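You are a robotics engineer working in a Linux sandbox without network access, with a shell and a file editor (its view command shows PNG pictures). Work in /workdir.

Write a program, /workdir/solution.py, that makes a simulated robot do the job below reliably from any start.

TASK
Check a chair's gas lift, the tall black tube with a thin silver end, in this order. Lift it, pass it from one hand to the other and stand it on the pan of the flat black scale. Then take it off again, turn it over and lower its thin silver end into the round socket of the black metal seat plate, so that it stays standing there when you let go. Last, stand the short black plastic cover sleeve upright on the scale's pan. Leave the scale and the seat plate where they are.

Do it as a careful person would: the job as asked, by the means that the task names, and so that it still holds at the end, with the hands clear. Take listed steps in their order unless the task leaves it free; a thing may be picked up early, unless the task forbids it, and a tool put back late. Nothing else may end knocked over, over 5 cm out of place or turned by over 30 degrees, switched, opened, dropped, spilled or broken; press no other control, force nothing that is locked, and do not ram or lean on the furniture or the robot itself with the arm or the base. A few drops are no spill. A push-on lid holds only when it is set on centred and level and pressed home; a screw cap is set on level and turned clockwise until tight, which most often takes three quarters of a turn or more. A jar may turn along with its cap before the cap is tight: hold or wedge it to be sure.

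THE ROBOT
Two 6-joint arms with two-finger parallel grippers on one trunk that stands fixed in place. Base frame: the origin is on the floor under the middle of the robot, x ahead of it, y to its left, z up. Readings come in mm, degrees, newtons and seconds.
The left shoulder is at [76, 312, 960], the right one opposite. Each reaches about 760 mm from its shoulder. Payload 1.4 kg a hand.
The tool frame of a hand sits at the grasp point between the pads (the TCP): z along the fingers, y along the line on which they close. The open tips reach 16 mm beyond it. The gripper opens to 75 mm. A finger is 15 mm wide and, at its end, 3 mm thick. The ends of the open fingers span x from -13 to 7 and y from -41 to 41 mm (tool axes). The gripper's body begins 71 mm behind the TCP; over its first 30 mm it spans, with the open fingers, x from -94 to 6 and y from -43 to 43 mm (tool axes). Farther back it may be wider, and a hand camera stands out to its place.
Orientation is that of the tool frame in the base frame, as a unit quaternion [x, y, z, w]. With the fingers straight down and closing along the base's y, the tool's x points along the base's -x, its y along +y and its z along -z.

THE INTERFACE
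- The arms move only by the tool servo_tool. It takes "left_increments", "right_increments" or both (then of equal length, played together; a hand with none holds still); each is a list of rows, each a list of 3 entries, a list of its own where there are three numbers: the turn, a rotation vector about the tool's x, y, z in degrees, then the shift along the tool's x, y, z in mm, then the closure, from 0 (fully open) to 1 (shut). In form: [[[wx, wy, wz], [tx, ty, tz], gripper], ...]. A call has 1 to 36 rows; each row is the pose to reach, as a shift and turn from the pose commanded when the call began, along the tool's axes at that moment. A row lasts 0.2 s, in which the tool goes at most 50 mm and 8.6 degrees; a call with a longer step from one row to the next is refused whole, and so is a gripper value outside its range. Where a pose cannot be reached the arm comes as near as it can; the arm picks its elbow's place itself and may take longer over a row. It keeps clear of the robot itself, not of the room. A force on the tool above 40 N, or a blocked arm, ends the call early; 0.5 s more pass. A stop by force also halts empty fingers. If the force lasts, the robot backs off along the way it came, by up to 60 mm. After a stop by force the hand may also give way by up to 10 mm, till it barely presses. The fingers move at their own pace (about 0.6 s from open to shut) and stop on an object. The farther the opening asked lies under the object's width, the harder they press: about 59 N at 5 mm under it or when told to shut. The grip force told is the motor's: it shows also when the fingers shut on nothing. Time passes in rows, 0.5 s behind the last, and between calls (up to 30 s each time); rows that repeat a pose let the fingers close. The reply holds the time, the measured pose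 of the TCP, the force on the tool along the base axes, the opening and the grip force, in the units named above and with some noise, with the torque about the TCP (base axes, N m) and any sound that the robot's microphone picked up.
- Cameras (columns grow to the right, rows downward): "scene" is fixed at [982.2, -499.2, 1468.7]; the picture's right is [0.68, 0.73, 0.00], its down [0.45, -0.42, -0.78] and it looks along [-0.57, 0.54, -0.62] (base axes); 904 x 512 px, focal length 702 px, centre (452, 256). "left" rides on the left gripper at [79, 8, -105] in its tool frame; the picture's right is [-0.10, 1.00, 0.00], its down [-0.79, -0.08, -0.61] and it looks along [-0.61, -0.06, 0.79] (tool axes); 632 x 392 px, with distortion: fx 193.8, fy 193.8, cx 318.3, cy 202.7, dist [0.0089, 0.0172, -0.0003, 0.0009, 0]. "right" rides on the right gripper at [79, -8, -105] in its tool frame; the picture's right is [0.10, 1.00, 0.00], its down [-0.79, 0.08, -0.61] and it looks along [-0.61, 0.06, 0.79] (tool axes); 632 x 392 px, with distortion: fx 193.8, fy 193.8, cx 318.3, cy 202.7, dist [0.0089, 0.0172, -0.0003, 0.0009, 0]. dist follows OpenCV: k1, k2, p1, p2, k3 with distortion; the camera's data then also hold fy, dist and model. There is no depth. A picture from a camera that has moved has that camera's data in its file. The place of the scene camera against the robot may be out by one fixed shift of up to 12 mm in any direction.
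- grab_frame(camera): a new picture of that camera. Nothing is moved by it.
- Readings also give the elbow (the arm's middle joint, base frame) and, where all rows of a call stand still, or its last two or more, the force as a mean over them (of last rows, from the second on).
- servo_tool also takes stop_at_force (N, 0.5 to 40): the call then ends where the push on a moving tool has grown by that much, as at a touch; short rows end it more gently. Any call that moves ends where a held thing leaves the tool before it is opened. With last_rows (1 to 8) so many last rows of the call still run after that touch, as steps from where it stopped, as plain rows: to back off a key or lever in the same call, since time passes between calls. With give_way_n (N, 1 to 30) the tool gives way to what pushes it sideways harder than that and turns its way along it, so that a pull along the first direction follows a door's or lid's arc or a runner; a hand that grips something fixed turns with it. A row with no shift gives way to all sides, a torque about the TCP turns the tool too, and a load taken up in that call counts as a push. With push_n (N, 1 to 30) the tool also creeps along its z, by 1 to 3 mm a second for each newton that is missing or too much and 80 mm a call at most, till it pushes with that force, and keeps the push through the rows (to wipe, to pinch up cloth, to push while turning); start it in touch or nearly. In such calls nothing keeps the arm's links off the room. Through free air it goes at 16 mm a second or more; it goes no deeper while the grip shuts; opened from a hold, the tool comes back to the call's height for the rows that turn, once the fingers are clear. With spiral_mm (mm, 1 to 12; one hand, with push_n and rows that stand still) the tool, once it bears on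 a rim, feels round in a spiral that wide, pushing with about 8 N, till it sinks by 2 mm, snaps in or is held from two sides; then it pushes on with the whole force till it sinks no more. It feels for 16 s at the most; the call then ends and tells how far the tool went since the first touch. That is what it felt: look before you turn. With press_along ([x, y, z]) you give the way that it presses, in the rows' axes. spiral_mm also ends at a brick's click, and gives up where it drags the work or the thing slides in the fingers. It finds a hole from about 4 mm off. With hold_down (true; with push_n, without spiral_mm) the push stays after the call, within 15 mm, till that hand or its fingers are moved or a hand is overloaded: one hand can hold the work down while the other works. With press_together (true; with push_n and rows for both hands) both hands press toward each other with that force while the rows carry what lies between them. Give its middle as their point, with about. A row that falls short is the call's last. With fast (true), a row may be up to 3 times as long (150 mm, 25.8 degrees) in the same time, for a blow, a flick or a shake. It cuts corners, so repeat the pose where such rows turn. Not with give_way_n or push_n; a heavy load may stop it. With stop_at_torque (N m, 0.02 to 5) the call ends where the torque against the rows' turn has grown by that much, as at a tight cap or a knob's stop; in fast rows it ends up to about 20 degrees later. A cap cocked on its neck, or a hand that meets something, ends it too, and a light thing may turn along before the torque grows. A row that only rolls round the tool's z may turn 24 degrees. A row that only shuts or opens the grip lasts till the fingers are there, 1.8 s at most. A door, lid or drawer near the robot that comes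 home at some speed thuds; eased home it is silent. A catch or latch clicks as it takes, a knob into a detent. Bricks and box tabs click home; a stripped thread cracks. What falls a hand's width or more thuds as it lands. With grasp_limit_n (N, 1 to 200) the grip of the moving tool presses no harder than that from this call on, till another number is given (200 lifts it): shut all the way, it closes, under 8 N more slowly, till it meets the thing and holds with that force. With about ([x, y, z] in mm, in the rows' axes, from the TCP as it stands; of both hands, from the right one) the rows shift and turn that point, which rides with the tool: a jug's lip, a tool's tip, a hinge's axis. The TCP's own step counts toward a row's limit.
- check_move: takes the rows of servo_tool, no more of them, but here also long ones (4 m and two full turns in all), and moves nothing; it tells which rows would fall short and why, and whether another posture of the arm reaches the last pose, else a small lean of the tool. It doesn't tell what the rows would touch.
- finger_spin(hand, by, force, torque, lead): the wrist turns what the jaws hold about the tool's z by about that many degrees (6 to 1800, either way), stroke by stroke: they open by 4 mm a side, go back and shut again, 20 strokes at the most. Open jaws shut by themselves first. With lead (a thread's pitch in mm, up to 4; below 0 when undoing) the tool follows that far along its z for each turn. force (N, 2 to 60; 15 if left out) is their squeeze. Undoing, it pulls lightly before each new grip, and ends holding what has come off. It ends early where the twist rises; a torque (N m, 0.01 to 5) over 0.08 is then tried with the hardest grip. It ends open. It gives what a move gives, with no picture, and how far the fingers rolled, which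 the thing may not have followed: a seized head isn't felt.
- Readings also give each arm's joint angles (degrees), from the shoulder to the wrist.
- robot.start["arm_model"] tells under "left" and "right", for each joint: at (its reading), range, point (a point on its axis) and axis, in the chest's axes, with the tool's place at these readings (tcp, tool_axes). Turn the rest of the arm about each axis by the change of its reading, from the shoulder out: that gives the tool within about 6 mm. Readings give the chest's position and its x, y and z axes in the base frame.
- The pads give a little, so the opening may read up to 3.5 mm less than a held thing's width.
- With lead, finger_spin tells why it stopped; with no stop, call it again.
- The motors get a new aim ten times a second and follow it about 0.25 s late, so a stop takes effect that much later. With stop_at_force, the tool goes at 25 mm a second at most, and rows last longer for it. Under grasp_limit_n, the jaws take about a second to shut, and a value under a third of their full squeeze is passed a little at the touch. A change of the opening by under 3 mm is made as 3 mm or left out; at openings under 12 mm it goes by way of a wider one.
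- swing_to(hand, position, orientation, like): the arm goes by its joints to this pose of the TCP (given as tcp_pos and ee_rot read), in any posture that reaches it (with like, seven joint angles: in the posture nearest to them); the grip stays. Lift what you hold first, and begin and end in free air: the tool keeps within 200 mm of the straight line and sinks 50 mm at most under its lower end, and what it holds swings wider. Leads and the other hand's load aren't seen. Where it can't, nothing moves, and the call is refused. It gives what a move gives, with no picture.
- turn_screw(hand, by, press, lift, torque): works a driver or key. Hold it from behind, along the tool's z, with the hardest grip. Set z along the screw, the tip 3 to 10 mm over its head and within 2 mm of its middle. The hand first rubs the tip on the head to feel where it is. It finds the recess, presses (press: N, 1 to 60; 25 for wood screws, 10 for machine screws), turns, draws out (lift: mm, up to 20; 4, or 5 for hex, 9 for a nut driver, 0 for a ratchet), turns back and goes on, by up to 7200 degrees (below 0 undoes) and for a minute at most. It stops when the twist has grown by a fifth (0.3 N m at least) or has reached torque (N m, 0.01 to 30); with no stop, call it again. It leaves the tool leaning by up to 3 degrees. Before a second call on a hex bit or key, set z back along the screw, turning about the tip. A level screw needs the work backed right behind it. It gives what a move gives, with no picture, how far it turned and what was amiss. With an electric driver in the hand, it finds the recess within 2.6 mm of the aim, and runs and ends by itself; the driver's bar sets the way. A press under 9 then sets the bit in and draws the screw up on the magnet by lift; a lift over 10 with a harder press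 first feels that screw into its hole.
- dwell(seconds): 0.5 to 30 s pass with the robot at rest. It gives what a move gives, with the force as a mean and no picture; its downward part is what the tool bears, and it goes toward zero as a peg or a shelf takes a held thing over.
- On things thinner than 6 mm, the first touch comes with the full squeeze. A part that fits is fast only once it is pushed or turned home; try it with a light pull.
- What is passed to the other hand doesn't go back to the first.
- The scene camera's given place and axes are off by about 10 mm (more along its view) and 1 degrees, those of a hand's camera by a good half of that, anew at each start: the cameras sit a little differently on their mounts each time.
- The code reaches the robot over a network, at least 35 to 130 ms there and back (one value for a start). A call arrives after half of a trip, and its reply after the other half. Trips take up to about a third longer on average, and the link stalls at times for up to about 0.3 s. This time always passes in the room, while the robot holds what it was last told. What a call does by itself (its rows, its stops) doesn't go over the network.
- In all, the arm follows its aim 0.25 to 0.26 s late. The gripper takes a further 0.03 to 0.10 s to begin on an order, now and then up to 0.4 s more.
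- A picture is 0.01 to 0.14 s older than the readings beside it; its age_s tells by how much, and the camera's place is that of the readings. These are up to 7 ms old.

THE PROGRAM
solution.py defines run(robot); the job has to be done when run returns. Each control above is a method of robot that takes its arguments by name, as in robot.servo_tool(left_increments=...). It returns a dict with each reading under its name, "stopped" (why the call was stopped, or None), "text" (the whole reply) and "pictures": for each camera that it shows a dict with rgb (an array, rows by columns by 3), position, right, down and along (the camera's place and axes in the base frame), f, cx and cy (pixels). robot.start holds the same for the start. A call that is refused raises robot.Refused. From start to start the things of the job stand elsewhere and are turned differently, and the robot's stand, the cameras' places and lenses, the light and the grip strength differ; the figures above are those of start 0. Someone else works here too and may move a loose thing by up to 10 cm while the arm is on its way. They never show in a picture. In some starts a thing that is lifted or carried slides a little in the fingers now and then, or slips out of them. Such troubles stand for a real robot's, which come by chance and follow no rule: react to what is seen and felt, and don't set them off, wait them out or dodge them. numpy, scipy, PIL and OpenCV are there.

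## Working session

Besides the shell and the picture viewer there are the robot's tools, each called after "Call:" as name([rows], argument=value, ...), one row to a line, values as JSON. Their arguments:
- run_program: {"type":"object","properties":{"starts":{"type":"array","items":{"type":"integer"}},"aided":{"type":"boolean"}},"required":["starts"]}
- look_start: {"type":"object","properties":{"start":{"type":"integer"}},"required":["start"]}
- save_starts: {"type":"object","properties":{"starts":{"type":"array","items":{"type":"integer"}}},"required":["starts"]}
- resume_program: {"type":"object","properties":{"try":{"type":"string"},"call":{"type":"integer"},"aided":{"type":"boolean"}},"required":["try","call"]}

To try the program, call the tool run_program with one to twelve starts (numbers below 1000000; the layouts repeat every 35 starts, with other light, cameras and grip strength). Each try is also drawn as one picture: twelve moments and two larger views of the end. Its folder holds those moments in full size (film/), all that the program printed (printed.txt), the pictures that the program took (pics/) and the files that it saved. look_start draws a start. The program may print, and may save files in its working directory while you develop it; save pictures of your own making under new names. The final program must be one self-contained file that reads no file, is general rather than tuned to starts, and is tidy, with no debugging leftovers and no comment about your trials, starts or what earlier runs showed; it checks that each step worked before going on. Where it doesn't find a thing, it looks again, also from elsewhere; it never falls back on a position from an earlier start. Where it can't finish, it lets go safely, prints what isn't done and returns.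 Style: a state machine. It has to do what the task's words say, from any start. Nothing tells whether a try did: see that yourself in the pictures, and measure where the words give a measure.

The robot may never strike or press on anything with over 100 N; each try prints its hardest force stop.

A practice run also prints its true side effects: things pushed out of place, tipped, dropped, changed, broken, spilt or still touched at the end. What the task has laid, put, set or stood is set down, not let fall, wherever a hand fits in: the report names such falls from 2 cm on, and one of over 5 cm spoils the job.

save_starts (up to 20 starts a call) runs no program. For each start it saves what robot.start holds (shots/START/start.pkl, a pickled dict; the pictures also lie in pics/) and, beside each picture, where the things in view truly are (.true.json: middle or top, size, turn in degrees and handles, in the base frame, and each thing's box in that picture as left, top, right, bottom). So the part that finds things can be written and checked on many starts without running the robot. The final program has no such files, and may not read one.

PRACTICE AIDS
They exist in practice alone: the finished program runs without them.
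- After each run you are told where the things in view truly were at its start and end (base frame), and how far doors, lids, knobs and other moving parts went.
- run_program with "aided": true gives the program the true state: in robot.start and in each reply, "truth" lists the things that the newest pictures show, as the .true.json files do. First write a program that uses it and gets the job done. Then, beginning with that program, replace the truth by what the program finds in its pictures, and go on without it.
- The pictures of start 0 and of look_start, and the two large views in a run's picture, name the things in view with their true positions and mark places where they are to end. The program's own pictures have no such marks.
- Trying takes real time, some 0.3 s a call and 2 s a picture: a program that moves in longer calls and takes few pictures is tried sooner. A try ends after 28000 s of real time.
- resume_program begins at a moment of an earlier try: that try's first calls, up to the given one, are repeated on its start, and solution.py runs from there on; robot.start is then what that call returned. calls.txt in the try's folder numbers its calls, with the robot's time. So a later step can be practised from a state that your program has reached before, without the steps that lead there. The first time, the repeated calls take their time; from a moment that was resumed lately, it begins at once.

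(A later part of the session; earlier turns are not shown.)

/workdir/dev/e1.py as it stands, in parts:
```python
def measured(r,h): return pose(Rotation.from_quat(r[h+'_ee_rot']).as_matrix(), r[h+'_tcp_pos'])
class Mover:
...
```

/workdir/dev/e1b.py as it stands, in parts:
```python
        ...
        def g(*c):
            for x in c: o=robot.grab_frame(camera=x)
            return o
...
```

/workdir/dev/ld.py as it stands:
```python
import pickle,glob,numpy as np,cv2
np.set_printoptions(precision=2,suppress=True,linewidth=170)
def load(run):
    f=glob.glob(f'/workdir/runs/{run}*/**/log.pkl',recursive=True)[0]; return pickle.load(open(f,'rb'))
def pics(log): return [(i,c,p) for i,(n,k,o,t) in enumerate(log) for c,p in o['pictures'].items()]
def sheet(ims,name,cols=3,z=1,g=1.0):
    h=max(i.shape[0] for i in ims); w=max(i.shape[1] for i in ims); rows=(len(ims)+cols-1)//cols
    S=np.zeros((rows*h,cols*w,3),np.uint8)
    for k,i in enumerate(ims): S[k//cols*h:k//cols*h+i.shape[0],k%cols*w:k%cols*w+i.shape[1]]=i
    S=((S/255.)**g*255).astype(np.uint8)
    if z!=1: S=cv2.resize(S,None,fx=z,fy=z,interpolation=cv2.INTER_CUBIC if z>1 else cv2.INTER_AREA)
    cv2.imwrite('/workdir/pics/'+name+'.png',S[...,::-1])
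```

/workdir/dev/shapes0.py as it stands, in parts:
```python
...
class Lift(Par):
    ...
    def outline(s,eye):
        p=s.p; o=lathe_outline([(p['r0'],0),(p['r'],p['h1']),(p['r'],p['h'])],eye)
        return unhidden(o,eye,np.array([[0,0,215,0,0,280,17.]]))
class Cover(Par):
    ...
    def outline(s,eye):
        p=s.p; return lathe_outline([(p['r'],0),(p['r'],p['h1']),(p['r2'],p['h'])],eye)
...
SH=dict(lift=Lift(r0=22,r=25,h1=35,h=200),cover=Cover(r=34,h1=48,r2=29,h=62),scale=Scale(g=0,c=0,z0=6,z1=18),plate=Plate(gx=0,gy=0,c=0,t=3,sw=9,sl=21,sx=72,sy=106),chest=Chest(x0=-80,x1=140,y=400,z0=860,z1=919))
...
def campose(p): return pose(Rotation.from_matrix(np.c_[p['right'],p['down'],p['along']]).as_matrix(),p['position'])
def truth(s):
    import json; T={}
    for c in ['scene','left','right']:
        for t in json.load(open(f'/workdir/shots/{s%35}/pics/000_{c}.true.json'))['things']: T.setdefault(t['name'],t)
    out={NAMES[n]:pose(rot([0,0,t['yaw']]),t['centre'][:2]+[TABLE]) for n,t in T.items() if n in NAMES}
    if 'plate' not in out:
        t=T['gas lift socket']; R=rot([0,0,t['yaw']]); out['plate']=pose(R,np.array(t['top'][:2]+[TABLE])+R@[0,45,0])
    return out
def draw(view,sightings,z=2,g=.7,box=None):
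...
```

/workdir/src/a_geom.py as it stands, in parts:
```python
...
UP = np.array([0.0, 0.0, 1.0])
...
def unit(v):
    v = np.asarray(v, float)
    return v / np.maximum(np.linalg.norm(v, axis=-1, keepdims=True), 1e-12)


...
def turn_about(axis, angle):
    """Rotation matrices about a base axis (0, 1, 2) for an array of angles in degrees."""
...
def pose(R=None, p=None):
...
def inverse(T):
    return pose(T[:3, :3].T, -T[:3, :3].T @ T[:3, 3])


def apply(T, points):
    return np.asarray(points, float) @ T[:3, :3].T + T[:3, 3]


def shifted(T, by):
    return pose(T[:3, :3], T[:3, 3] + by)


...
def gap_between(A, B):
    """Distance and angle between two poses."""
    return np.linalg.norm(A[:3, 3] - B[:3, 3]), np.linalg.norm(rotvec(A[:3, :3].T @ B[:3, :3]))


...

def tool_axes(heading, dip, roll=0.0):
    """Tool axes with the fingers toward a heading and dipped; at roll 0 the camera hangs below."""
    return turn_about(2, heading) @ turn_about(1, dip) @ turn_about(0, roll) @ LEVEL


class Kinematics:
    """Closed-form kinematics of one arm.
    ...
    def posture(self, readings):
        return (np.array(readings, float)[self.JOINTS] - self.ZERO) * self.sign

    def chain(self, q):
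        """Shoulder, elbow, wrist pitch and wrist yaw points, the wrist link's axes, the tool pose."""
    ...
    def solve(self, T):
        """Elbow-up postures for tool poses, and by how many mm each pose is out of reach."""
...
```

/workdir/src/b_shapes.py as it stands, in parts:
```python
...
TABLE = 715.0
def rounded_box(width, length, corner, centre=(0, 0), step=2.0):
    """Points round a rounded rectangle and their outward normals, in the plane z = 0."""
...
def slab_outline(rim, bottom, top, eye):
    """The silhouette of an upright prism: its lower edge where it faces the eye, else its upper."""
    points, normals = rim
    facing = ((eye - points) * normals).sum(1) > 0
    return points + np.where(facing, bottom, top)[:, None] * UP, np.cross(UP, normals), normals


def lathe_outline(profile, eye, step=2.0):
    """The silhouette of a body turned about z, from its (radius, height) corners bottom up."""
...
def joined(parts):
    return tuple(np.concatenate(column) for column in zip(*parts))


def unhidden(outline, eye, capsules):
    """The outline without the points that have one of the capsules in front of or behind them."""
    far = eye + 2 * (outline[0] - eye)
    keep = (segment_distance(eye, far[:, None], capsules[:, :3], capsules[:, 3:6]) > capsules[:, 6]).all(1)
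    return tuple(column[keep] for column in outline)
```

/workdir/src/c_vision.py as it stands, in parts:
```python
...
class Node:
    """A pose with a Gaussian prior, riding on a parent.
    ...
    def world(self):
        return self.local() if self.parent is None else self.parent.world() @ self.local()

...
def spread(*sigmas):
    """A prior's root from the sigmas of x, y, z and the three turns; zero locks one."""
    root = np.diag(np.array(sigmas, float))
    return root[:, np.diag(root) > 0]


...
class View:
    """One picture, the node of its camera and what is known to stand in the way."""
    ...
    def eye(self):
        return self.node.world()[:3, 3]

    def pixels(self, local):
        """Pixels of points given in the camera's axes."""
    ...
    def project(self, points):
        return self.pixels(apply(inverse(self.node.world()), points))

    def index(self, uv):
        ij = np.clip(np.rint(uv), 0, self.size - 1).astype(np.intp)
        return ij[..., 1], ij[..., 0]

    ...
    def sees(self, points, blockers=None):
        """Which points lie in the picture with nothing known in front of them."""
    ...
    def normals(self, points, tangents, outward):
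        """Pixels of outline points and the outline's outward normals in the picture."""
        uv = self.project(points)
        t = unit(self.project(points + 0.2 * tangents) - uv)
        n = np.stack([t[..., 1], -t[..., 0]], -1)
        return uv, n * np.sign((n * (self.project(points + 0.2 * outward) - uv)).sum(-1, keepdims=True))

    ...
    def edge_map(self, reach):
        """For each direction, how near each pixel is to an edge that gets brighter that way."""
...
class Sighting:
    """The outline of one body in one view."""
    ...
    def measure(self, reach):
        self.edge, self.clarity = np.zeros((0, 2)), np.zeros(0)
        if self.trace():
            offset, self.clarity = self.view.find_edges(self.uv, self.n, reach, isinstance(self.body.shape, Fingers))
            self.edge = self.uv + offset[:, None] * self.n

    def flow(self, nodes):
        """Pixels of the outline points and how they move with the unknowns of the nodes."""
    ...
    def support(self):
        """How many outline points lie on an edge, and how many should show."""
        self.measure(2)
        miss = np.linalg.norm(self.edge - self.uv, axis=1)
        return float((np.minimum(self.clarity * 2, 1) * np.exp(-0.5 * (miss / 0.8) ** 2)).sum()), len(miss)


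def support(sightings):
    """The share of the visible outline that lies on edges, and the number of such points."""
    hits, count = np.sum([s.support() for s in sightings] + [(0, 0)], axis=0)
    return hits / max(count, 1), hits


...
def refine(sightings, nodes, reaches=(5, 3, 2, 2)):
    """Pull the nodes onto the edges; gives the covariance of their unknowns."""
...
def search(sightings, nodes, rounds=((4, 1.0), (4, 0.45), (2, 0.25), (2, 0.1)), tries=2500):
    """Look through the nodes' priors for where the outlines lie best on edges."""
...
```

View /workdir/pics/a.png

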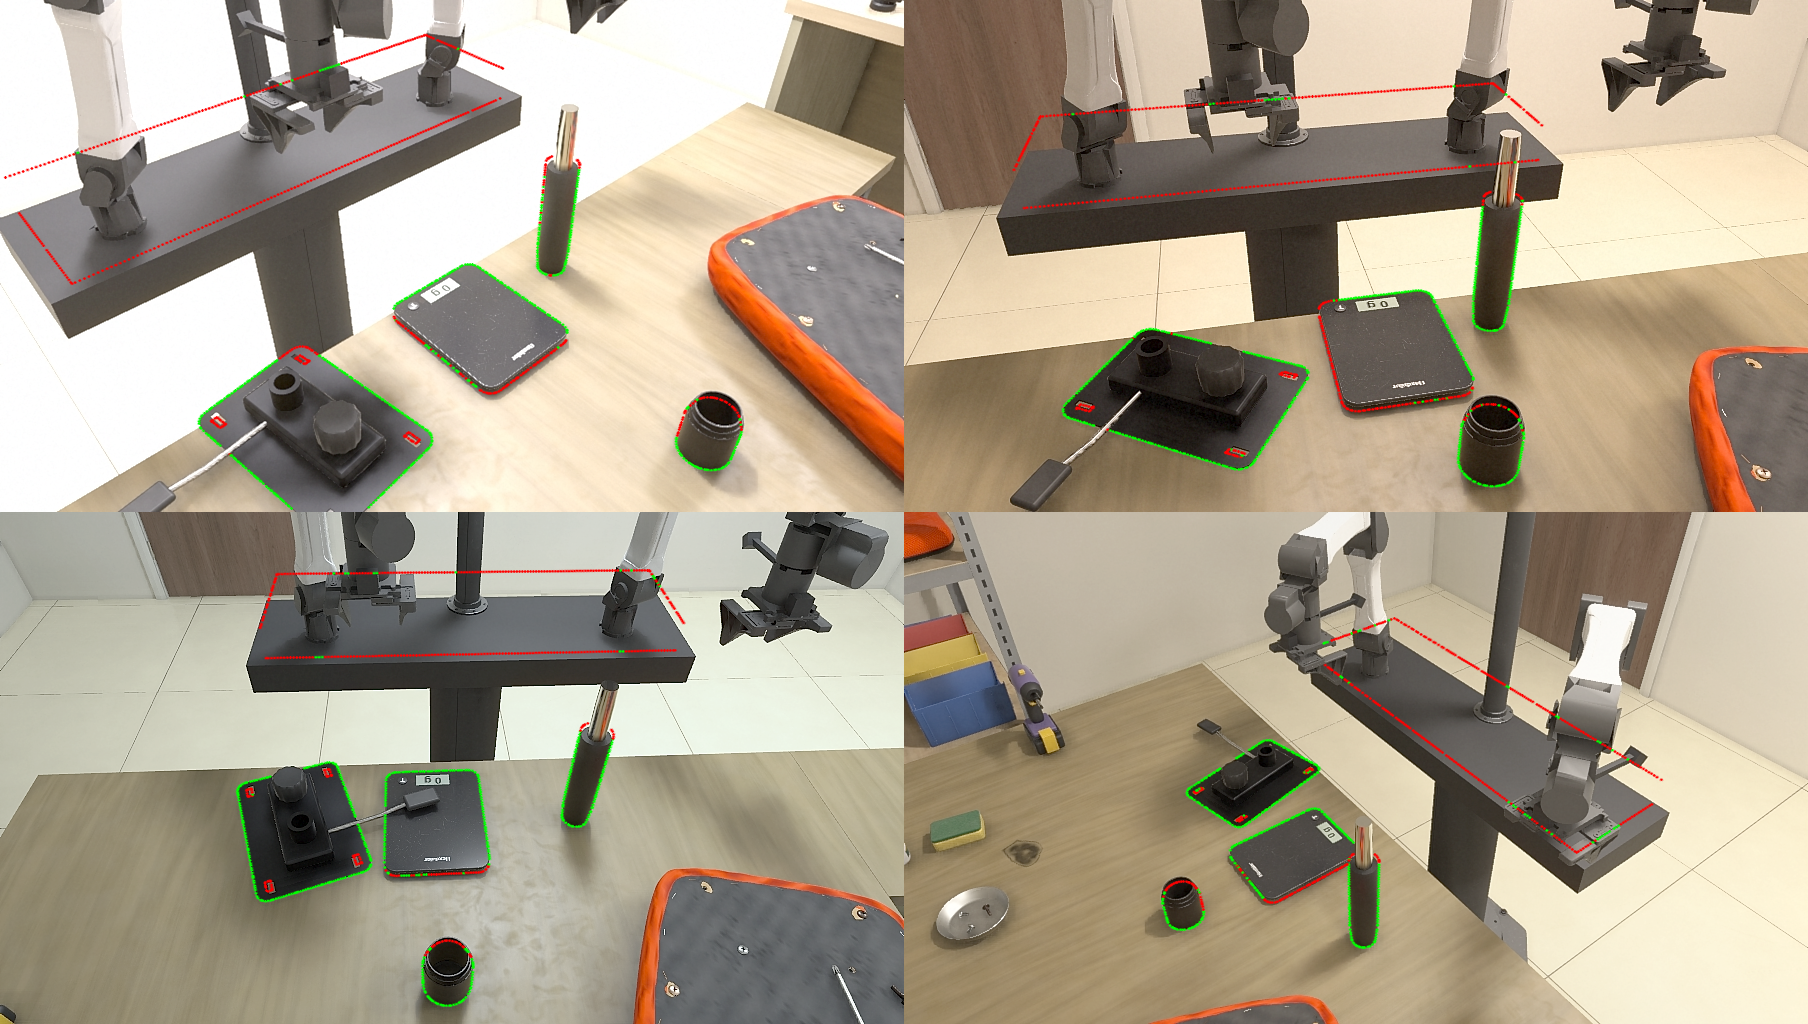

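```bash
cd /workdir/dev; cat > fit2.py <<'E'
from ld import *
from scipy.spatial import cKDTree
from scipy.optimize import least_squares
for f in ['src/a_geom.py','src/b_shapes.py','src/c_vision.py','dev/shapes0.py']: exec(open('/workdir/'+f).read())
SH['cover'].p.update(h=76,h1=62); SH['lift'].p.update(h=193); SH['scale'].p.update(z0=0); SH['plate'].p.update(sx=74,sy=110)
SETS=[]
for st in range(35):
    d=pickle.load(open(f'/workdir/shots/{st}/start.pkl','rb')); p=d['pictures']['scene']
    caps=[]
    for h in('left','right'):
        k=Kinematics(d['arm_model'][h],np.array(d['chest position'])); a,b,c,w,_,T=k.chain(k.posture(d[h+'_joint angles']))
        caps+=[[*a-[0,0,60],*a,55],[*a,*b,50],[*b,*c,55],[*c,*w,70],[*w,*T[:3,3],85]]
    caps+=[[0,0,900,0,0,1500,35],[0,0,0,0,0,760,75]]
    cam=Node(campose(p),spread(10,10,10,.8,.8,.8)); v=View(p,cam,np.array(caps))
    B={k:Node(T,spread(.4,.4,0,0,0,.3),shape=SH[k]) for k,T in truth(st).items()}
    S=[Sighting(v,b,B.values()) for b in B.values()]
    search(S,[cam]); refine(S,[cam]+list(B.values())); v.maps={}
    SETS.append((S,[cam]+list(B.values())))
obs=[(14,(1,-1,1),(246,152)),(14,(1,1,1),(695,143)),(14,(0,-1,1),(264,89)),(14,(0,1,1),(668,82)),(14,(1,-1,0),(254,181)),(0,(1,-1,1),(52,303)),(0,(1,1,1),(521,96)),(0,(1,-1,0),(73,338)),(3,(1,-1,1),(96,218)),(3,(1,1,1),(659,164)),(17,(1,1,0),(676,379))]
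r=least_squares(lambda x:np.concatenate([SETS[s][0][0].view.project(np.array([x[a],b*x[2],x[3+c]]))-u for s,(a,b,c),u in obs]),[-80,140,400,800,900]); print(r.x,r.fun)
SH['chest'].p.update(x0=r.x[0],x1=r.x[1],y=r.x[2],z0=r.x[3],z1=r.x[4])
for S,N in SETS: S.append(Sighting(S[0].view,Node(np.eye(4),shape=SH['chest']),N[1:]))
L=load('003'); HS=[]
B={k:Node(T,spread(.4,.4,0,0,0,.3),shape=SH[k]) for k,T in truth(0).items()}
for i,c,p in pics(L):
    if c=='scene': continue
    cam=Node(campose(p),spread(10,10,10,3,3,3)); v=View(p,cam)
    poly=np.array([(262,172),(280,172),(280,275),(370,275),(370,165),(392,165),(530,290),(480,392),(180,392),(145,290)]); cv2.fillPoly(v.clear,[poly],0)
    S=[Sighting(v,b,B.values()) for b in B.values()]; search(S,[cam]); refine(S,[cam]); HS+=S
HN=list(B.values())+[s.view.node for s in HS[::4]]
SETS.append((HS,HN))
def shapefit(SETS,keys,reaches):
  for reach in reaches:
    HH=np.eye(len(keys))*.05; gg=np.zeros(len(keys))
    for S,N in SETS:
        refine(S,N,(reach,))
        z=np.concatenate([k.z for k in N]); n=len(z); H=np.zeros((n+len(keys),)*2); H[:n,:n]=np.eye(n); g=np.r_[-z,np.zeros(len(keys))]
        for s in S:
            s.measure(reach)
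            if not len(s.local): continue
            uv,fl=s.flow(N); J=np.einsum('ni,nik->nk',s.n,fl); miss=((s.edge-uv)*s.n).sum(1); K=np.zeros((len(uv),len(keys)))
            T=s.body.world(); eye=apply(inverse(T),s.view.eye())
            for j,(o,k) in enumerate(keys):
                if SH[o] is s.body.shape:
                    SH[o].p[k]+=.1; P=SH[o].outline(eye)[0]; SH[o].p[k]-=.1
                    dd,ii=cKDTree(P).query(s.local); K[:,j]=((s.view.project(apply(T,P[ii]))-uv)*s.n).sum(1)/.1*(dd<.5)
            J=np.c_[J,K]; w=s.clarity/(1+(miss/(.35*reach))**2)**2/(.35*reach)**2
            H+=J.T@(w[:,None]*J); g+=J.T@(w*miss)
        A=np.linalg.solve(H[:n,:n],H[:n,n:]); HH+=H[n:,n:]-H[n:,:n]@A; gg+=g[n:]-A.T@g[:n]
    d=np.linalg.solve(HH,gg)
    for (o,k),x in zip(keys,d): SH[o].p[k]+=x*1.3
  for o in SH: print(o,{k:round(float(x),2) for k,x in SH[o].p.items()})
keys=[(o,k) for o in SH for k in SH[o].p]
shapefit(SETS,keys,[5,5,4,4,3,3,3,2,2,2,2,2,2,2])
E=np.array([N[0].root@N[0].z for S,N in SETS[:35]]); print(E.mean(0),E.std(0))
print(np.array([[support([s])[0] for s in S] for S,N in SETS[:35]]).T)
for c in HN[4:]: print(c.root@c.z)
pickle.dump({o:SH[o].p for o in SH},open('shape.pkl','wb'))
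V=[s.view for s in HS[::4]]
sheet([draw(V[i],HS,z=3,box=b) for i,b in[(5,(30,0,350,240)),(7,(312,0,632,330)),(10,(60,0,380,240)),(6,(312,50,632,380))]],'a',2)
E
time python3 fit2.py
```

```text
[-60.14 161.84 432.1  796.31 861.43] [ 0.05 -0.04 -0.14  0.32  1.24  2.01 -9.04  3.95 -0.15 -1.39 -0.71  0.02  0.61 -1.97 -3.89  1.03 -3.31 -2.09 -1.19 -1.57 -4.92  1.43]
lift {'r0': 21.47, 'r': 24.49, 'h1': 30.11, 'h': 191.27}
cover {'r': 33.09, 'h1': 62.08, 'r2': 27.49, 'h': 76.5}
scale {'g': 0.05, 'c': -1.27, 'z0': -3.83, 'z1': 16.34}
plate {'gx': -0.12, 'gy': -0.13, 'c': -1.17, 't': 2.22, 'sw': 9.1, 'sl': 21.91, 'sx': 68.0, 'sy': 109.98}
chest {'x0': -78.89, 'x1': 162.54, 'y': 432.64, 'z0': 794.43, 'z1': 857.84}
[-0.41 -2.1  -7.26  0.04  0.12  0.22] [9.67 6.23 9.17 0.64 0.54 0.58]
[[0.94 0.96 0.97 0.88 0.94 0.98 0.98 0.97 0.93 0.89 0.92 0.98 0.97 0.98 0.99 0.56 0.98 0.96 0.98 0.91 0.97 0.94 0.96 0.97 0.98 0.9  0.98 0.98 0.97 0.97 0.97 0.92 0.98
  0.98 0.96]
 [0.96 0.93 0.97 0.95 0.98 0.97 0.99 0.99 0.82 0.94 0.94 0.99 0.98 0.98 0.94 0.96 0.95 0.99 0.98 0.98 0.98 0.97 0.98 0.95 0.98 0.93 0.98 0.98 0.92 0.96 0.95 0.98 0.98
  0.95 0.97]
 [0.85 0.64 0.57 0.97 0.98 0.99 0.81 0.99 0.6  0.98 0.99 0.98 0.99 0.58 0.85 0.7  0.97 0.97 0.8  0.64 0.89 0.98 0.83 0.73 0.82 0.98 0.97 0.85 0.98 0.98 0.59 0.79 0.99
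  0.99 0.92]
 [0.84 0.97 0.97 0.6  0.72 0.78 0.98 0.68 0.98 0.7  0.67 0.88 0.73 0.99 0.98 0.99 0.92 0.69 0.98 0.98 0.98 0.56 0.98 0.98 0.99 0.67 0.81 0.93 0.58 0.83 0.98 0.93 0.79
  0.64 0.97]
 [0.87 0.87 0.85 0.89 0.78 0.99 0.86 0.97 0.87 0.81 0.84 0.98 0.6  0.99 0.89 0.94 0.89 0.83 0.88 0.89 0.91 0.94 0.91 0.81 0.76 0.9  0.9  0.8  0.88 0.9  0.88 0.69 0.84
  0.94 0.89]]
[ 0.05 -5.07 -5.27 -1.47 -0.94  2.63]
[  0.72  -0.56 -12.52  -2.41  -5.73   3.48]
[-1.04 -7.28 -4.33 -1.28 -1.06  2.7 ]
[-0.24 -7.63 -4.75 -0.98 -1.18  2.55]
[ 3.99 -6.44 -5.65 -0.41 -1.51  2.93]
[ 4.51 -6.35 -3.42 -1.47 -1.29  2.65]
[-0.73 -9.29 -6.82  0.18 -1.58  2.29]
[-5.65 -8.13 -5.68 -0.89 -0.98  2.77]
[ 4.87 -7.11 -6.54 -1.22 -1.47  2.61]
[ 0.42 -4.32  0.16 -4.2  -3.92  1.4 ]
[-1.17 -5.01  1.17 -4.97 -2.66  0.31]
real	0m38.245s
user	0m42.753s
sys	0m0.896s
```

View /workdir/pics/a.png

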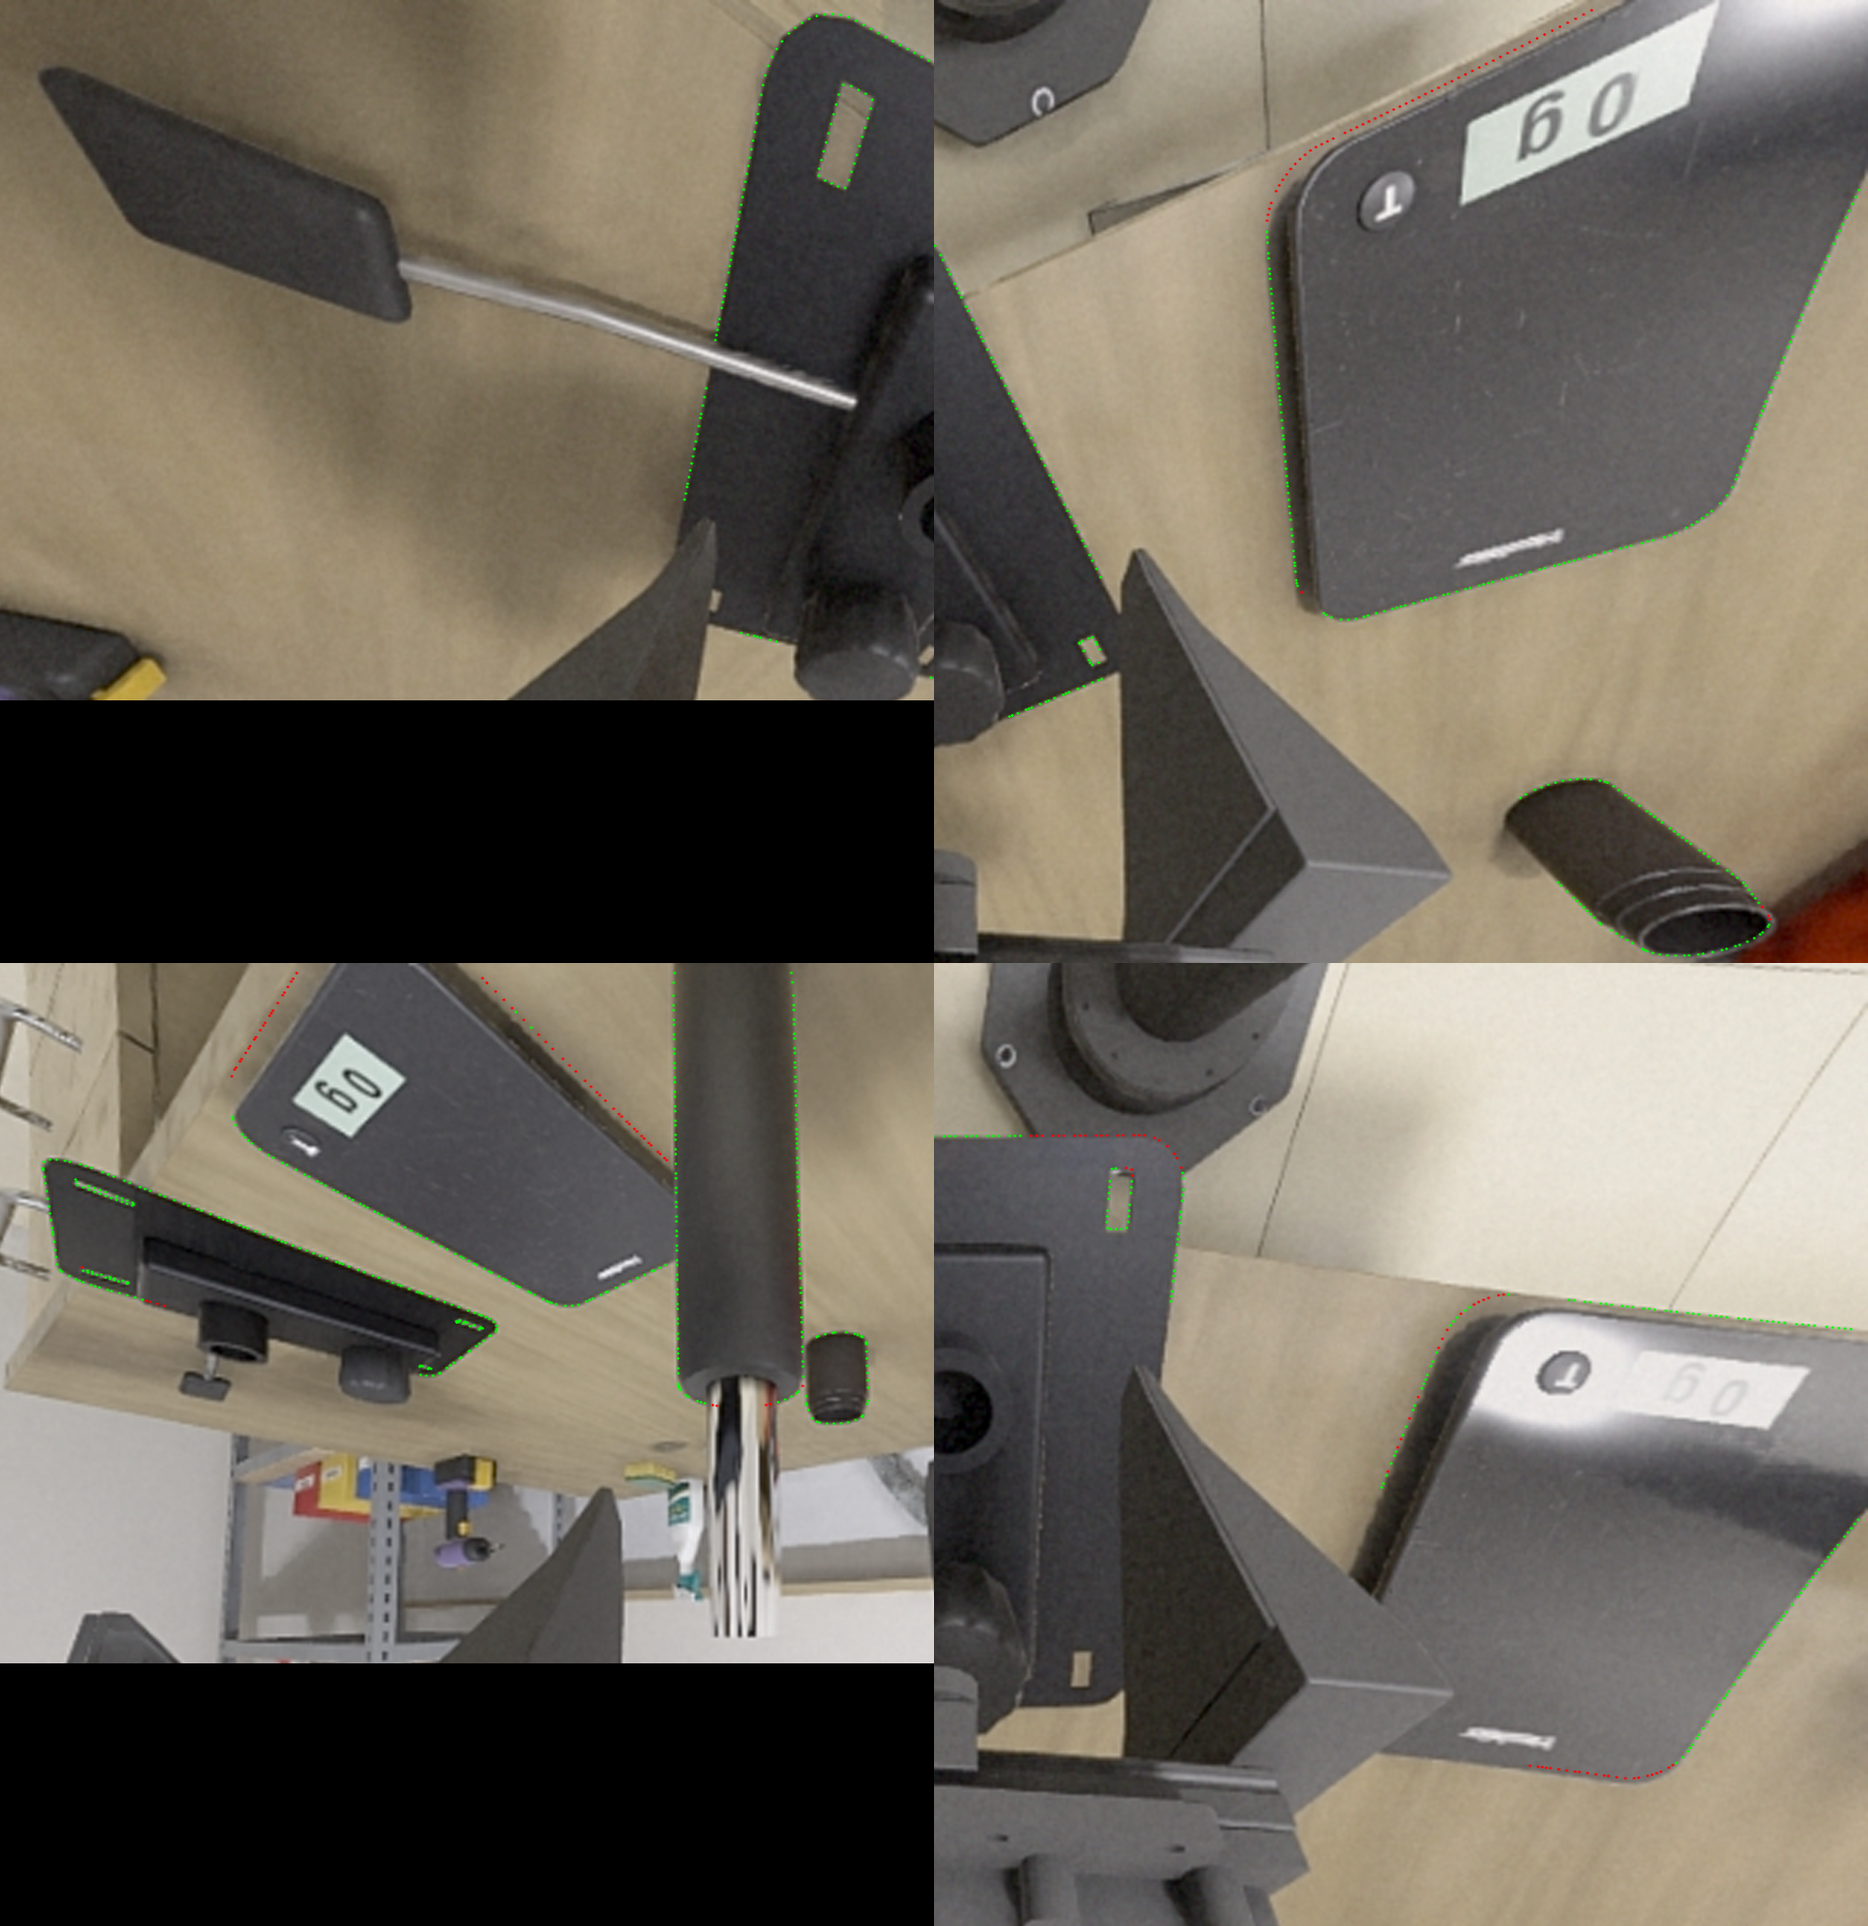

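```bash
cd /workdir/dev; cat > fit3.py <<'E'
from ld import *
from scipy.spatial import cKDTree
from scipy.optimize import least_squares
for f in ['src/a_geom.py','src/b_shapes.py','src/c_vision.py','dev/shapes0.py']: exec(open('/workdir/'+f).read())
src=open('fit2.py').read(); exec(src[src.index('def shapefit'):src.index('keys=[(o,k)')])
def measured(r,h): return pose(Rotation.from_quat(r[h+'_ee_rot']).as_matrix(), r[h+'_tcp_pos'])
def toolpose(r,h):
    m=r['arm_model'][h]; return pose(Rotation.from_matrix(np.array(m['tool_axes']).T).as_matrix(),np.array(m['tcp'])+r['chest position'])
D=[pickle.load(open(f'/workdir/shots/{st}/start.pkl','rb')) for st in range(35)]
MT={}
for h in('left','right'):
    M=np.array([inverse(toolpose(d,h))@campose(d['pictures'][h]) for d in D]); print(h,M.mean(0).round(4).tolist(),M.std(0)[:3].max(0)); MT[h]=M[0]
class Fingers(Par):
    capsules=np.zeros((0,7))
    def outline(s,eye):
        p=s.p; parts=[]
        for line in([(p['ax'],0,p['az']),(p['bx'],0,p['bz']),(p['cx'],0,p['cz']),(p['dx'],0,-40)],[(p['ex'],p['ey'],p['az']),(p['fx'],p['fy'],p['fz']),(p['gx'],p['gy'],-45)]):
            for sg in(-1,1):
                V=(np.array(line)+[0,37.5,0])*[1,sg,1]
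                for a,b,l in zip(V,V[1:],(8,8,25,25)[(len(V)==3)*2:] if 0 else [0]*9):
                    n=12 if a[2]<0 or len(V)==3 else 8
                    n=n*(2 if b[2]<-30 else 1)
                    t=(np.arange(n)[:,None]+.5)/n; parts.append((a+t*(b-a),np.tile(unit(b-a),(n,1)),np.tile([0,sg*(1 if len(V)==3 else -1),0],(n,1))))
        return joined(parts)
obs={'left':[[(267.2,179.5),(272.4,191.5),(272.9,231),(249.5,201.8),(178.6,268.6),(166.6,288)],[(380,169.8),(377.2,181),(380,213.8),(402.4,193.8),(475.2,241.8),None]],
'right':[[(272.4,176.6),(274.4,186),(270.4,227.5),(253.8,197.5),(185.2,256),None],[(381.8,187.5),(376,200.4),(375.5,241.8),(403.8,214.6),(475.2,281.8),(488.6,299.5)]]}
def res(x):
    r=[x[18:]/5*.3]; P=x[:18].reshape(6,3); r.append((P[:3,1]-37.5)*2)
    for k,h in enumerate(obs):
        v=View(D[0]['pictures'][h],Node(shifted(MT[h],x[18+3*k:21+3*k])))
        for sg,o in zip((-1,1),obs[h]):
            r+=[v.project(p*[1,sg,1])-u for p,u in zip(P,o) if u]
    return np.concatenate(r)
r=least_squares(res,[0,37,16,-10,37,10,-20,37,-10,5,42,0,5,70,-40,5,70,-60]+[0]*6); print(r.x[:18].reshape(6,3),r.x[18:],np.abs(r.fun).max())
P=r.x[:18].reshape(6,3)
def at(a,b,z): return a+(b-a)*(z-a[2])/(b[2]-a[2])
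g=at(P[3],P[4],-45); d=at(P[1],P[2],-40)
SH={'f':Fingers(ax=P[0,0],az=P[0,2],bx=P[1,0],bz=P[1,2],cx=P[2,0],cz=P[2,2],dx=d[0],ex=P[0,0],ey=1.5,fx=P[3,0],fy=P[3,1]-37.5,fz=P[3,2],gx=g[0],gy=g[1]-37.5)}
SETS=[]
for d in D:
    for h in MT:
        cam=Node(MT[h],spread(4,4,4,.35,.35,.35)); v=View(d['pictures'][h],cam); S=[Sighting(v,Node(np.eye(4),shape=SH['f']))]
        search(S,[cam]); refine(S,[cam]); v.maps={}; SETS.append((S,[cam]))
print(np.array([support(S)[0] for S,N in SETS]))
G=[x for x in SETS if support(x[0])[0]>.4]
shapefit(G,[('f',k) for k in SH['f'].p],[3,3,3,2,2,2,2,2,2,2,2,2])
print(np.array([support(S)[0] for S,N in SETS]))
E=np.array([N[0].root@N[0].z for S,N in G]); print(E.mean(0),E.std(0))
sheet([draw(SETS[i][0][0].view,SETS[i][0],z=2,box=(140,140,540,330)) for i in (0,3,4,9)],'a',2)
E
time python3 fit3.py
```

```text
left [[-0.0975, -0.787, -0.6092, 79.075], [0.9952, -0.0772, -0.0596, 7.6912], [-0.0001, -0.6121, 0.7908, -104.7484], [0.0, 0.0, 0.0, 1.0]] [0.   0.   0.   0.51]
right [[0.0974, -0.787, -0.6092, 79.2216], [0.9952, 0.077, 0.0597, -7.7769], [-0.0001, -0.6121, 0.7908, -104.9611], [0.0, 0.0, 0.0, 1.0]] [0.   0.   0.   0.56]
[[ 12.32  37.66   8.52]
 [  0.98  37.59  11.63]
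 [-17.03  37.24  -9.66]
 [ 11.06  44.07 -15.99]
 [ 15.81  56.18 -59.66]
 [ -2.9   74.14 -58.23]] [-2.26 -3.4  -1.36  2.26 -6.23  1.36] 6.868709678905816
[0.83 0.75 0.83 0.71 0.82 0.72 0.84 0.76 0.8  0.41 0.83 0.7  0.75 0.43 0.82 0.63 0.8  0.76 0.83 0.7  0.81 0.71 0.83 0.65 0.83 0.68 0.8  0.62 0.81 0.79 0.67 0.71 0.77
 0.66 0.77 0.72 0.85 0.75 0.81 0.72 0.82 0.8  0.8  0.76 0.82 0.76 0.8  0.69 0.83 0.57 0.75 0.76 0.82 0.75 0.79 0.68 0.86 0.69 0.81 0.75 0.82 0.75 0.83 0.74 0.8  0.66
 0.8  0.7  0.82 0.62]
f {'ax': 13.23, 'az': 14.17, 'bx': -4.54, 'bz': 14.26, 'cx': -16.82, 'cz': 0.68, 'dx': -43.18, 'ex': 6.34, 'ey': 2.66, 'fx': 8.3, 'fy': 6.37, 'fz': -15.64, 'gx': 10.26, 'gy': 16.28}
[0.93 0.9  0.93 0.85 0.93 0.85 0.93 0.86 0.92 0.3  0.93 0.82 0.88 0.36 0.93 0.78 0.92 0.87 0.93 0.85 0.9  0.81 0.94 0.82 0.94 0.82 0.91 0.84 0.93 0.9  0.72 0.73 0.88
 0.75 0.89 0.86 0.93 0.87 0.91 0.85 0.89 0.91 0.93 0.9  0.92 0.87 0.91 0.48 0.92 0.7  0.87 0.9  0.89 0.85 0.91 0.77 0.92 0.83 0.93 0.91 0.92 0.85 0.94 0.87 0.93 0.8
 0.91 0.83 0.94 0.79]
[ 0.    0.27 -0.    0.1   0.   -0.02] [4.06 3.44 5.57 0.38 0.25 0.22]
real	0m13.919s
user	0m13.416s
sys	0m0.618s
```

View /workdir/pics/a.png

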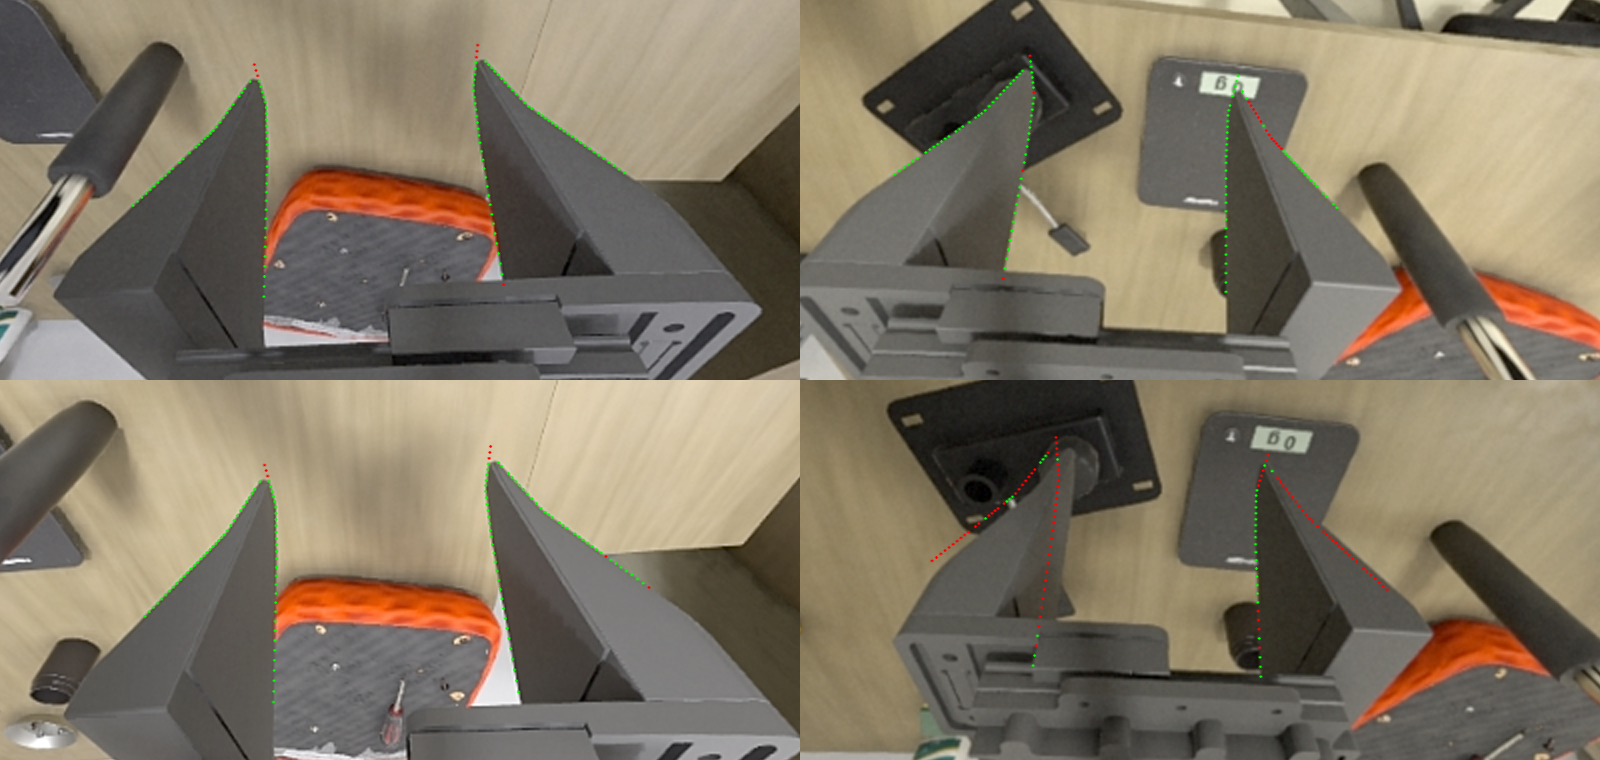

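```bash
cd /workdir; cp src/b_shapes.py dev/b_shapes_base.py; cat >> src/b_shapes.py <<'E'


def only(outline, keep):
    return tuple(column[keep] for column in outline)


def grid_of(xs, ys, zs):
    return np.stack(np.meshgrid(xs, ys, zs), -1).reshape(-1, 3).astype(float)


class Shape:
    """A body's outline for a given eye, capsules round its bulk, and points on its black faces.

    An outline is three arrays: points, tangents, and directions toward the brighter side."""

    capsules = np.zeros((0, 7))
    black = np.zeros((0, 3))

    def rough_outline(self, eye):
        return self.outline(eye)


class Lift(Shape):
    name = "gas lift"
    LENGTH, TUBE, RADIUS, ROD = 290.0, 191.5, 25.0, 14.0
    capsules = np.array([[0, 0, 18, 0, 0, 176, 27], [0, 0, 205, 0, 0, 280, 16.0]])
    black = grid_of([0], [0], np.arange(20, 170, 10))

    def outline(self, eye):
        tube = lathe_outline([(22, 0), (self.RADIUS, 30), (self.RADIUS, self.TUBE)], eye)
        return unhidden(tube, eye, np.array([[0, 0, 200, 0, 0, 280, 17.0]]))


class Cover(Shape):
    name = "cover sleeve"
    RADIUS, WALL, LENGTH = 34.0, 62.0, 77.0
    capsules = np.array([[0, 0, 26, 0, 0, 51, 39.0]])
    black = grid_of([-12, 12], [-12, 12], [20, 38, 56])

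    def outline(self, eye):
        return lathe_outline([(33.7, 0), (33.7, self.WALL), (28.1, self.LENGTH)], eye)


class Scale(Shape):
    name = "scale"
    HEIGHT, PAN, PAN_SIZE = 18.0, np.array([0, 18.0, 18.0]), np.array([146.0, 140.0])
    RIM = rounded_box(170, 220, 22)
    DISPLAY = rounded_box(64, 28, 1, (0, -86))
    black = grid_of([-65, -22, 22, 65], [-55, -10, 35, 75], [18])

    def rough_outline(self, eye):
        return slab_outline(self.RIM, 0, self.HEIGHT, eye)

    def outline(self, eye):
        rim = slab_outline(self.RIM, 0, self.HEIGHT - 1, eye)
        display = slab_outline((self.DISPLAY[0], -self.DISPLAY[1]), self.HEIGHT, self.HEIGHT, eye)
        return joined([only(rim, (unit(eye - rim[0]) * rim[2]).sum(1) < -0.08), display])


class Plate(Shape):
    name = "seat plate"
    SOCKET, RIM_HEIGHT, FLOOR_HEIGHT = np.array([0, -45.0, 0]), 62.0, 31.0
    RIM = rounded_box(184, 264, 20)
    SLOTS = [rounded_box(9, 22, 0.5, (x, y)) for x in (-68, 68) for y in (-110, 110)]
    capsules = np.array([[0, 52, 38, 0, 52, 45, 35], [0, -45, 35, 0, -45, 45, 27],
                         [-18, -65, 14, -18, 65, 14, 22], [18, -65, 14, 18, 65, 14, 22],
                         [35, -45, 18, 195, -45, 32, 7], [200, -53, 34, 245, -53, 40, 11], [200, -37, 34, 245, -37, 40, 11.0]])
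    black = grid_of([-75, -55, 55, 75], [-85, -15, 40, 85], [2])

    def rough_outline(self, eye):
        return slab_outline(self.RIM, 0, 2.5, eye)

    def outline(self, eye):
        slots = [slab_outline((points, -normals), 0, 2.5, eye) for points, normals in self.SLOTS]
        return unhidden(joined([self.rough_outline(eye)] + slots), eye, self.capsules)


class Chest(Shape):
    """The robot's own cross beam, in the base frame: it pins the scene camera to the robot."""

    LOW, HIGH = np.array([-79, -432.6, 794.5]), np.array([162.5, 432.6, 858.0])

    def outline(self, eye):
        size, middle = self.HIGH - self.LOW, (self.HIGH + self.LOW) / 2
        return slab_outline(rounded_box(size[0], size[1], 1, middle[:2], step=8), self.LOW[2], self.HIGH[2], eye)


class Fingers(Shape):
    """The fingers as the hand's own camera sees them, in the tool frame."""

    INNER = np.array([[5, 0, 14.2], [-4.5, 0, 14.3], [-16.8, 0, 0.7], [-43.2, 0, -40]])
    OUTER = np.array([[6.3, 2.7, 14.2], [8.3, 6.4, -15.6], [10.3, 16.3, -45]])
    BULK = np.r_[INNER, OUTER, [[7, 0, 16], [-62, 0, -68], [12, 22, -55], [12, 24, -72], [12, 0, -72], [-50, 24, -72]]]
    BODY = grid_of([-94, 12], [-48, 48], [-104, -62])

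    def __init__(self, gap):
        self.gap = gap

    def sides(self, points):
        return [(points + [0, self.gap / 2, 0]) * [1, side, 1] for side in (-1, 1)]

    def outline(self, eye):
        parts = []
        for line in self.sides(self.INNER) + self.sides(self.OUTER):
            for a, b in zip(line, line[1:]):
                s = np.arange(0.5, np.linalg.norm(b - a), 1.3)[:, None]
                parts.append((a + s * unit(b - a), np.tile(unit(b - a), (len(s), 1)), np.tile([0, 1.0, 0], (len(s), 1))))
        return joined(parts)
E
cat >> src/c_vision.py <<'E'


def blackness(view, body):
    """The share of a body's black faces that is clearly darker than the table round it."""
    T = body.world()
    points = apply(T, body.shape.black)
    points = points[view.sees(points)]
    ring = turn_about(2, np.arange(0, 360, 10))[:, :, 0] * np.tile([120, 200], 18)[:, None] + [T[0, 3], T[1, 3], TABLE]
    ring = ring[view.sees(ring)]
    if len(points) == 0 or len(ring) == 0:
        return 0.0
    table = np.percentile(view.grey[view.index(view.project(ring))], 65)
    return float(np.mean(view.grey[view.index(view.project(points))] < 0.7 * table))


def scan(view, shape, rests, area, count=8, step=8.0, tile=128.0):
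    """The places on the table where the shape's outline best meets edges.

    rests(eye) gives the poses to try, relative to a spot on the table seen from that eye."""
    to_camera, edges, found = inverse(view.node.world()), view.edge_map(4), []
    offsets = grid_of(*[np.arange(-tile / 2, tile / 2, step)] * 2, [0])
    for centre in grid_of(np.arange(area[0], area[1], tile) + tile / 2, np.arange(area[2], area[3], tile) + tile / 2, [TABLE]):
        if not view.sees(centre + 1.5 * offsets[::7] + 20 * UP).any():
            continue
        for rest in rests(view.eye() - centre):
            T = shifted(rest, centre)
            outline = shape.rough_outline(apply(inverse(T), view.eye()))
            points, tangents, outward = only(outline, np.linspace(0, len(outline[0]) - 1, 40).astype(int))
            points = apply(T, points)
            bins = view.bins(view.normals(points, tangents @ T[:3, :3].T, outward @ T[:3, :3].T)[1])
            local = apply(to_camera, points).astype(np.float32) + (offsets @ to_camera[:3, :3].T).astype(np.float32)[:, None]
            rows, cols = view.index(view.pixels(local))
            score = edges[bins, rows, cols].sum(1) / np.maximum(view.clear[rows, cols].sum(1), 28)
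            found.append((score.max(), shifted(T, offsets[score.argmax()])))
    best = []
    for _, T in sorted(found, key=lambda f: -f[0]):
        if all(d > 30 or a > 20 for d, a in (gap_between(T, B) for B in best)):
            best.append(T)
        if len(best) == count:
            break
    return best
E
cat > dev/base.py <<'E'
from ld import *
import json,time
for f in ['src/a_geom.py','src/b_shapes.py','src/c_vision.py']: exec(open('/workdir/'+f).read())
_s=open('/workdir/dev/shapes0.py').read(); exec(_s[_s.index('NAMES='):])
SH=dict(lift=Lift(),cover=Cover(),scale=Scale(),plate=Plate())
def start(st): return pickle.load(open(f'/workdir/shots/{st}/start.pkl','rb'))
def armcaps(d):
    caps=[]
    for h in('left','right'):
        k=Kinematics(d['arm_model'][h],np.array(d['chest position'])); a,b,c,w,_,T=k.chain(k.posture(d[h+'_joint angles']))
        caps+=[[*a-[0,0,80],*a,50],[*a,*b,45],[*b,*c,50],[*c,*w,60],[*w,*T[:3,3],70]]
    return np.array(caps+[[0,0,900,0,0,1500,35]])
E
cat > dev/fit4.py <<'E'
exec(open('base.py').read())
# measure inner features of plate and scale from fitted cameras
L=load('003'); V=[]
B={k:Node(T,spread(.4,.4,0,0,0,.3),shape=SH[k]) for k,T in truth(0).items()}; HS=[]
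for i,c,p in pics(L):
    if c=='scene': continue
    cam=Node(campose(p),spread(10,10,10,3,3,3)); v=View(p,cam)
    poly=np.array([(262,172),(280,172),(280,275),(370,275),(370,165),(392,165),(530,290),(480,392),(180,392),(145,290)]); cv2.fillPoly(v.clear,[poly],0)
    S=[Sighting(v,b,B.values()) for b in B.values()]; search(S,[cam]); refine(S,[cam]); HS+=S; V.append(v)
refine(HS,list(B.values())+[v.node for v in V])
def rect(v,b,z,x0,x1,y0,y1,s=3,g=.6):
    X,Y=np.meshgrid(np.arange(x0,x1,1/s),np.arange(y0,y1,1/s)); uv=v.project(apply(B[b].world(),np.stack([X,Y,X*0+z],-1))).astype(np.float32)
    a=((cv2.remap(v.rgb,uv,None,cv2.INTER_CUBIC)/255.)**g*255).astype('uint8')
    for x in range(x0,x1,20): cv2.line(a,((x-x0)*s,0),((x-x0)*s,8),(255,0,0)); cv2.putText(a,str(x),((x-x0)*s,20),0,.4,(255,0,0))
    for y in range(y0,y1,20): cv2.line(a,(0,(y-y0)*s),(8,(y-y0)*s),(255,0,0)); cv2.putText(a,str(y),(10,(y-y0)*s+5),0,.4,(255,0,0))
    return a
def circ(v,im,c,r,z,box):
    a=np.linspace(0,6.28,24); P=np.c_[c[0]+r*np.cos(a),c[1]+r*np.sin(a),a*0+c[2]]
    for u in v.project(apply(B['plate'].world(),P)): cv2.circle(im,tuple((((u+.5-box[:2])*z)*16-8).astype(int)),14,(0,255,0),-1,cv2.LINE_AA,4)
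ims=[rect(V[7],'scale',18,-100,100,-120,0)]
for k in (3,5,6,10):
    v=V[k]; u=v.project(apply(B['plate'].world(),[0,0,50])).astype(int); box=np.array([max(u[0]-75,0),max(u[1]-60,0)]); z=4
    im=cv2.resize(((v.rgb[box[1]:box[1]+120,box[0]:box[0]+150]/255.)**.5*255).astype('uint8'),None,fx=z,fy=z,interpolation=cv2.INTER_CUBIC)
    for c,r in[((0,-45,62),14),((0,-45,62),21),((0,52,68),27)]: circ(v,im,c,r,z,box)
    ims.append(im)
ims.append(rect(V[6],'plate',38,100,300,-100,0))
sheet(ims,'a',3)
from scipy.optimize import least_squares
def tri(obs): 
    r=least_squares(lambda x:np.concatenate([V[k].project(apply(B['plate'].world(),x))-u for k,u in obs]),[200,-45,30]); print(r.x,r.fun)
tri([(4,(63,60)),(5,(45,24)),(6,(60,181))]); tri([(4,(157,95)),(5,(161,68)),(6,(136,183))]); tri([(4,(302,158)),(5,(322,136))])
E
cd dev; time python3 fit4.py
```

```text
[230.94 -61.39  38.16] [ 1.35 -1.41 -0.56  0.42 -0.36  1.45]
[178.89 -58.75  28.04] [ 0.25 -0.75 -0.56  0.59  0.5   0.09]
[ 38.44 -40.24   6.47] [ 0.18 -0.05 -0.17  0.04]
real	0m2.650s
user	0m2.735s
sys	0m0.384s
```

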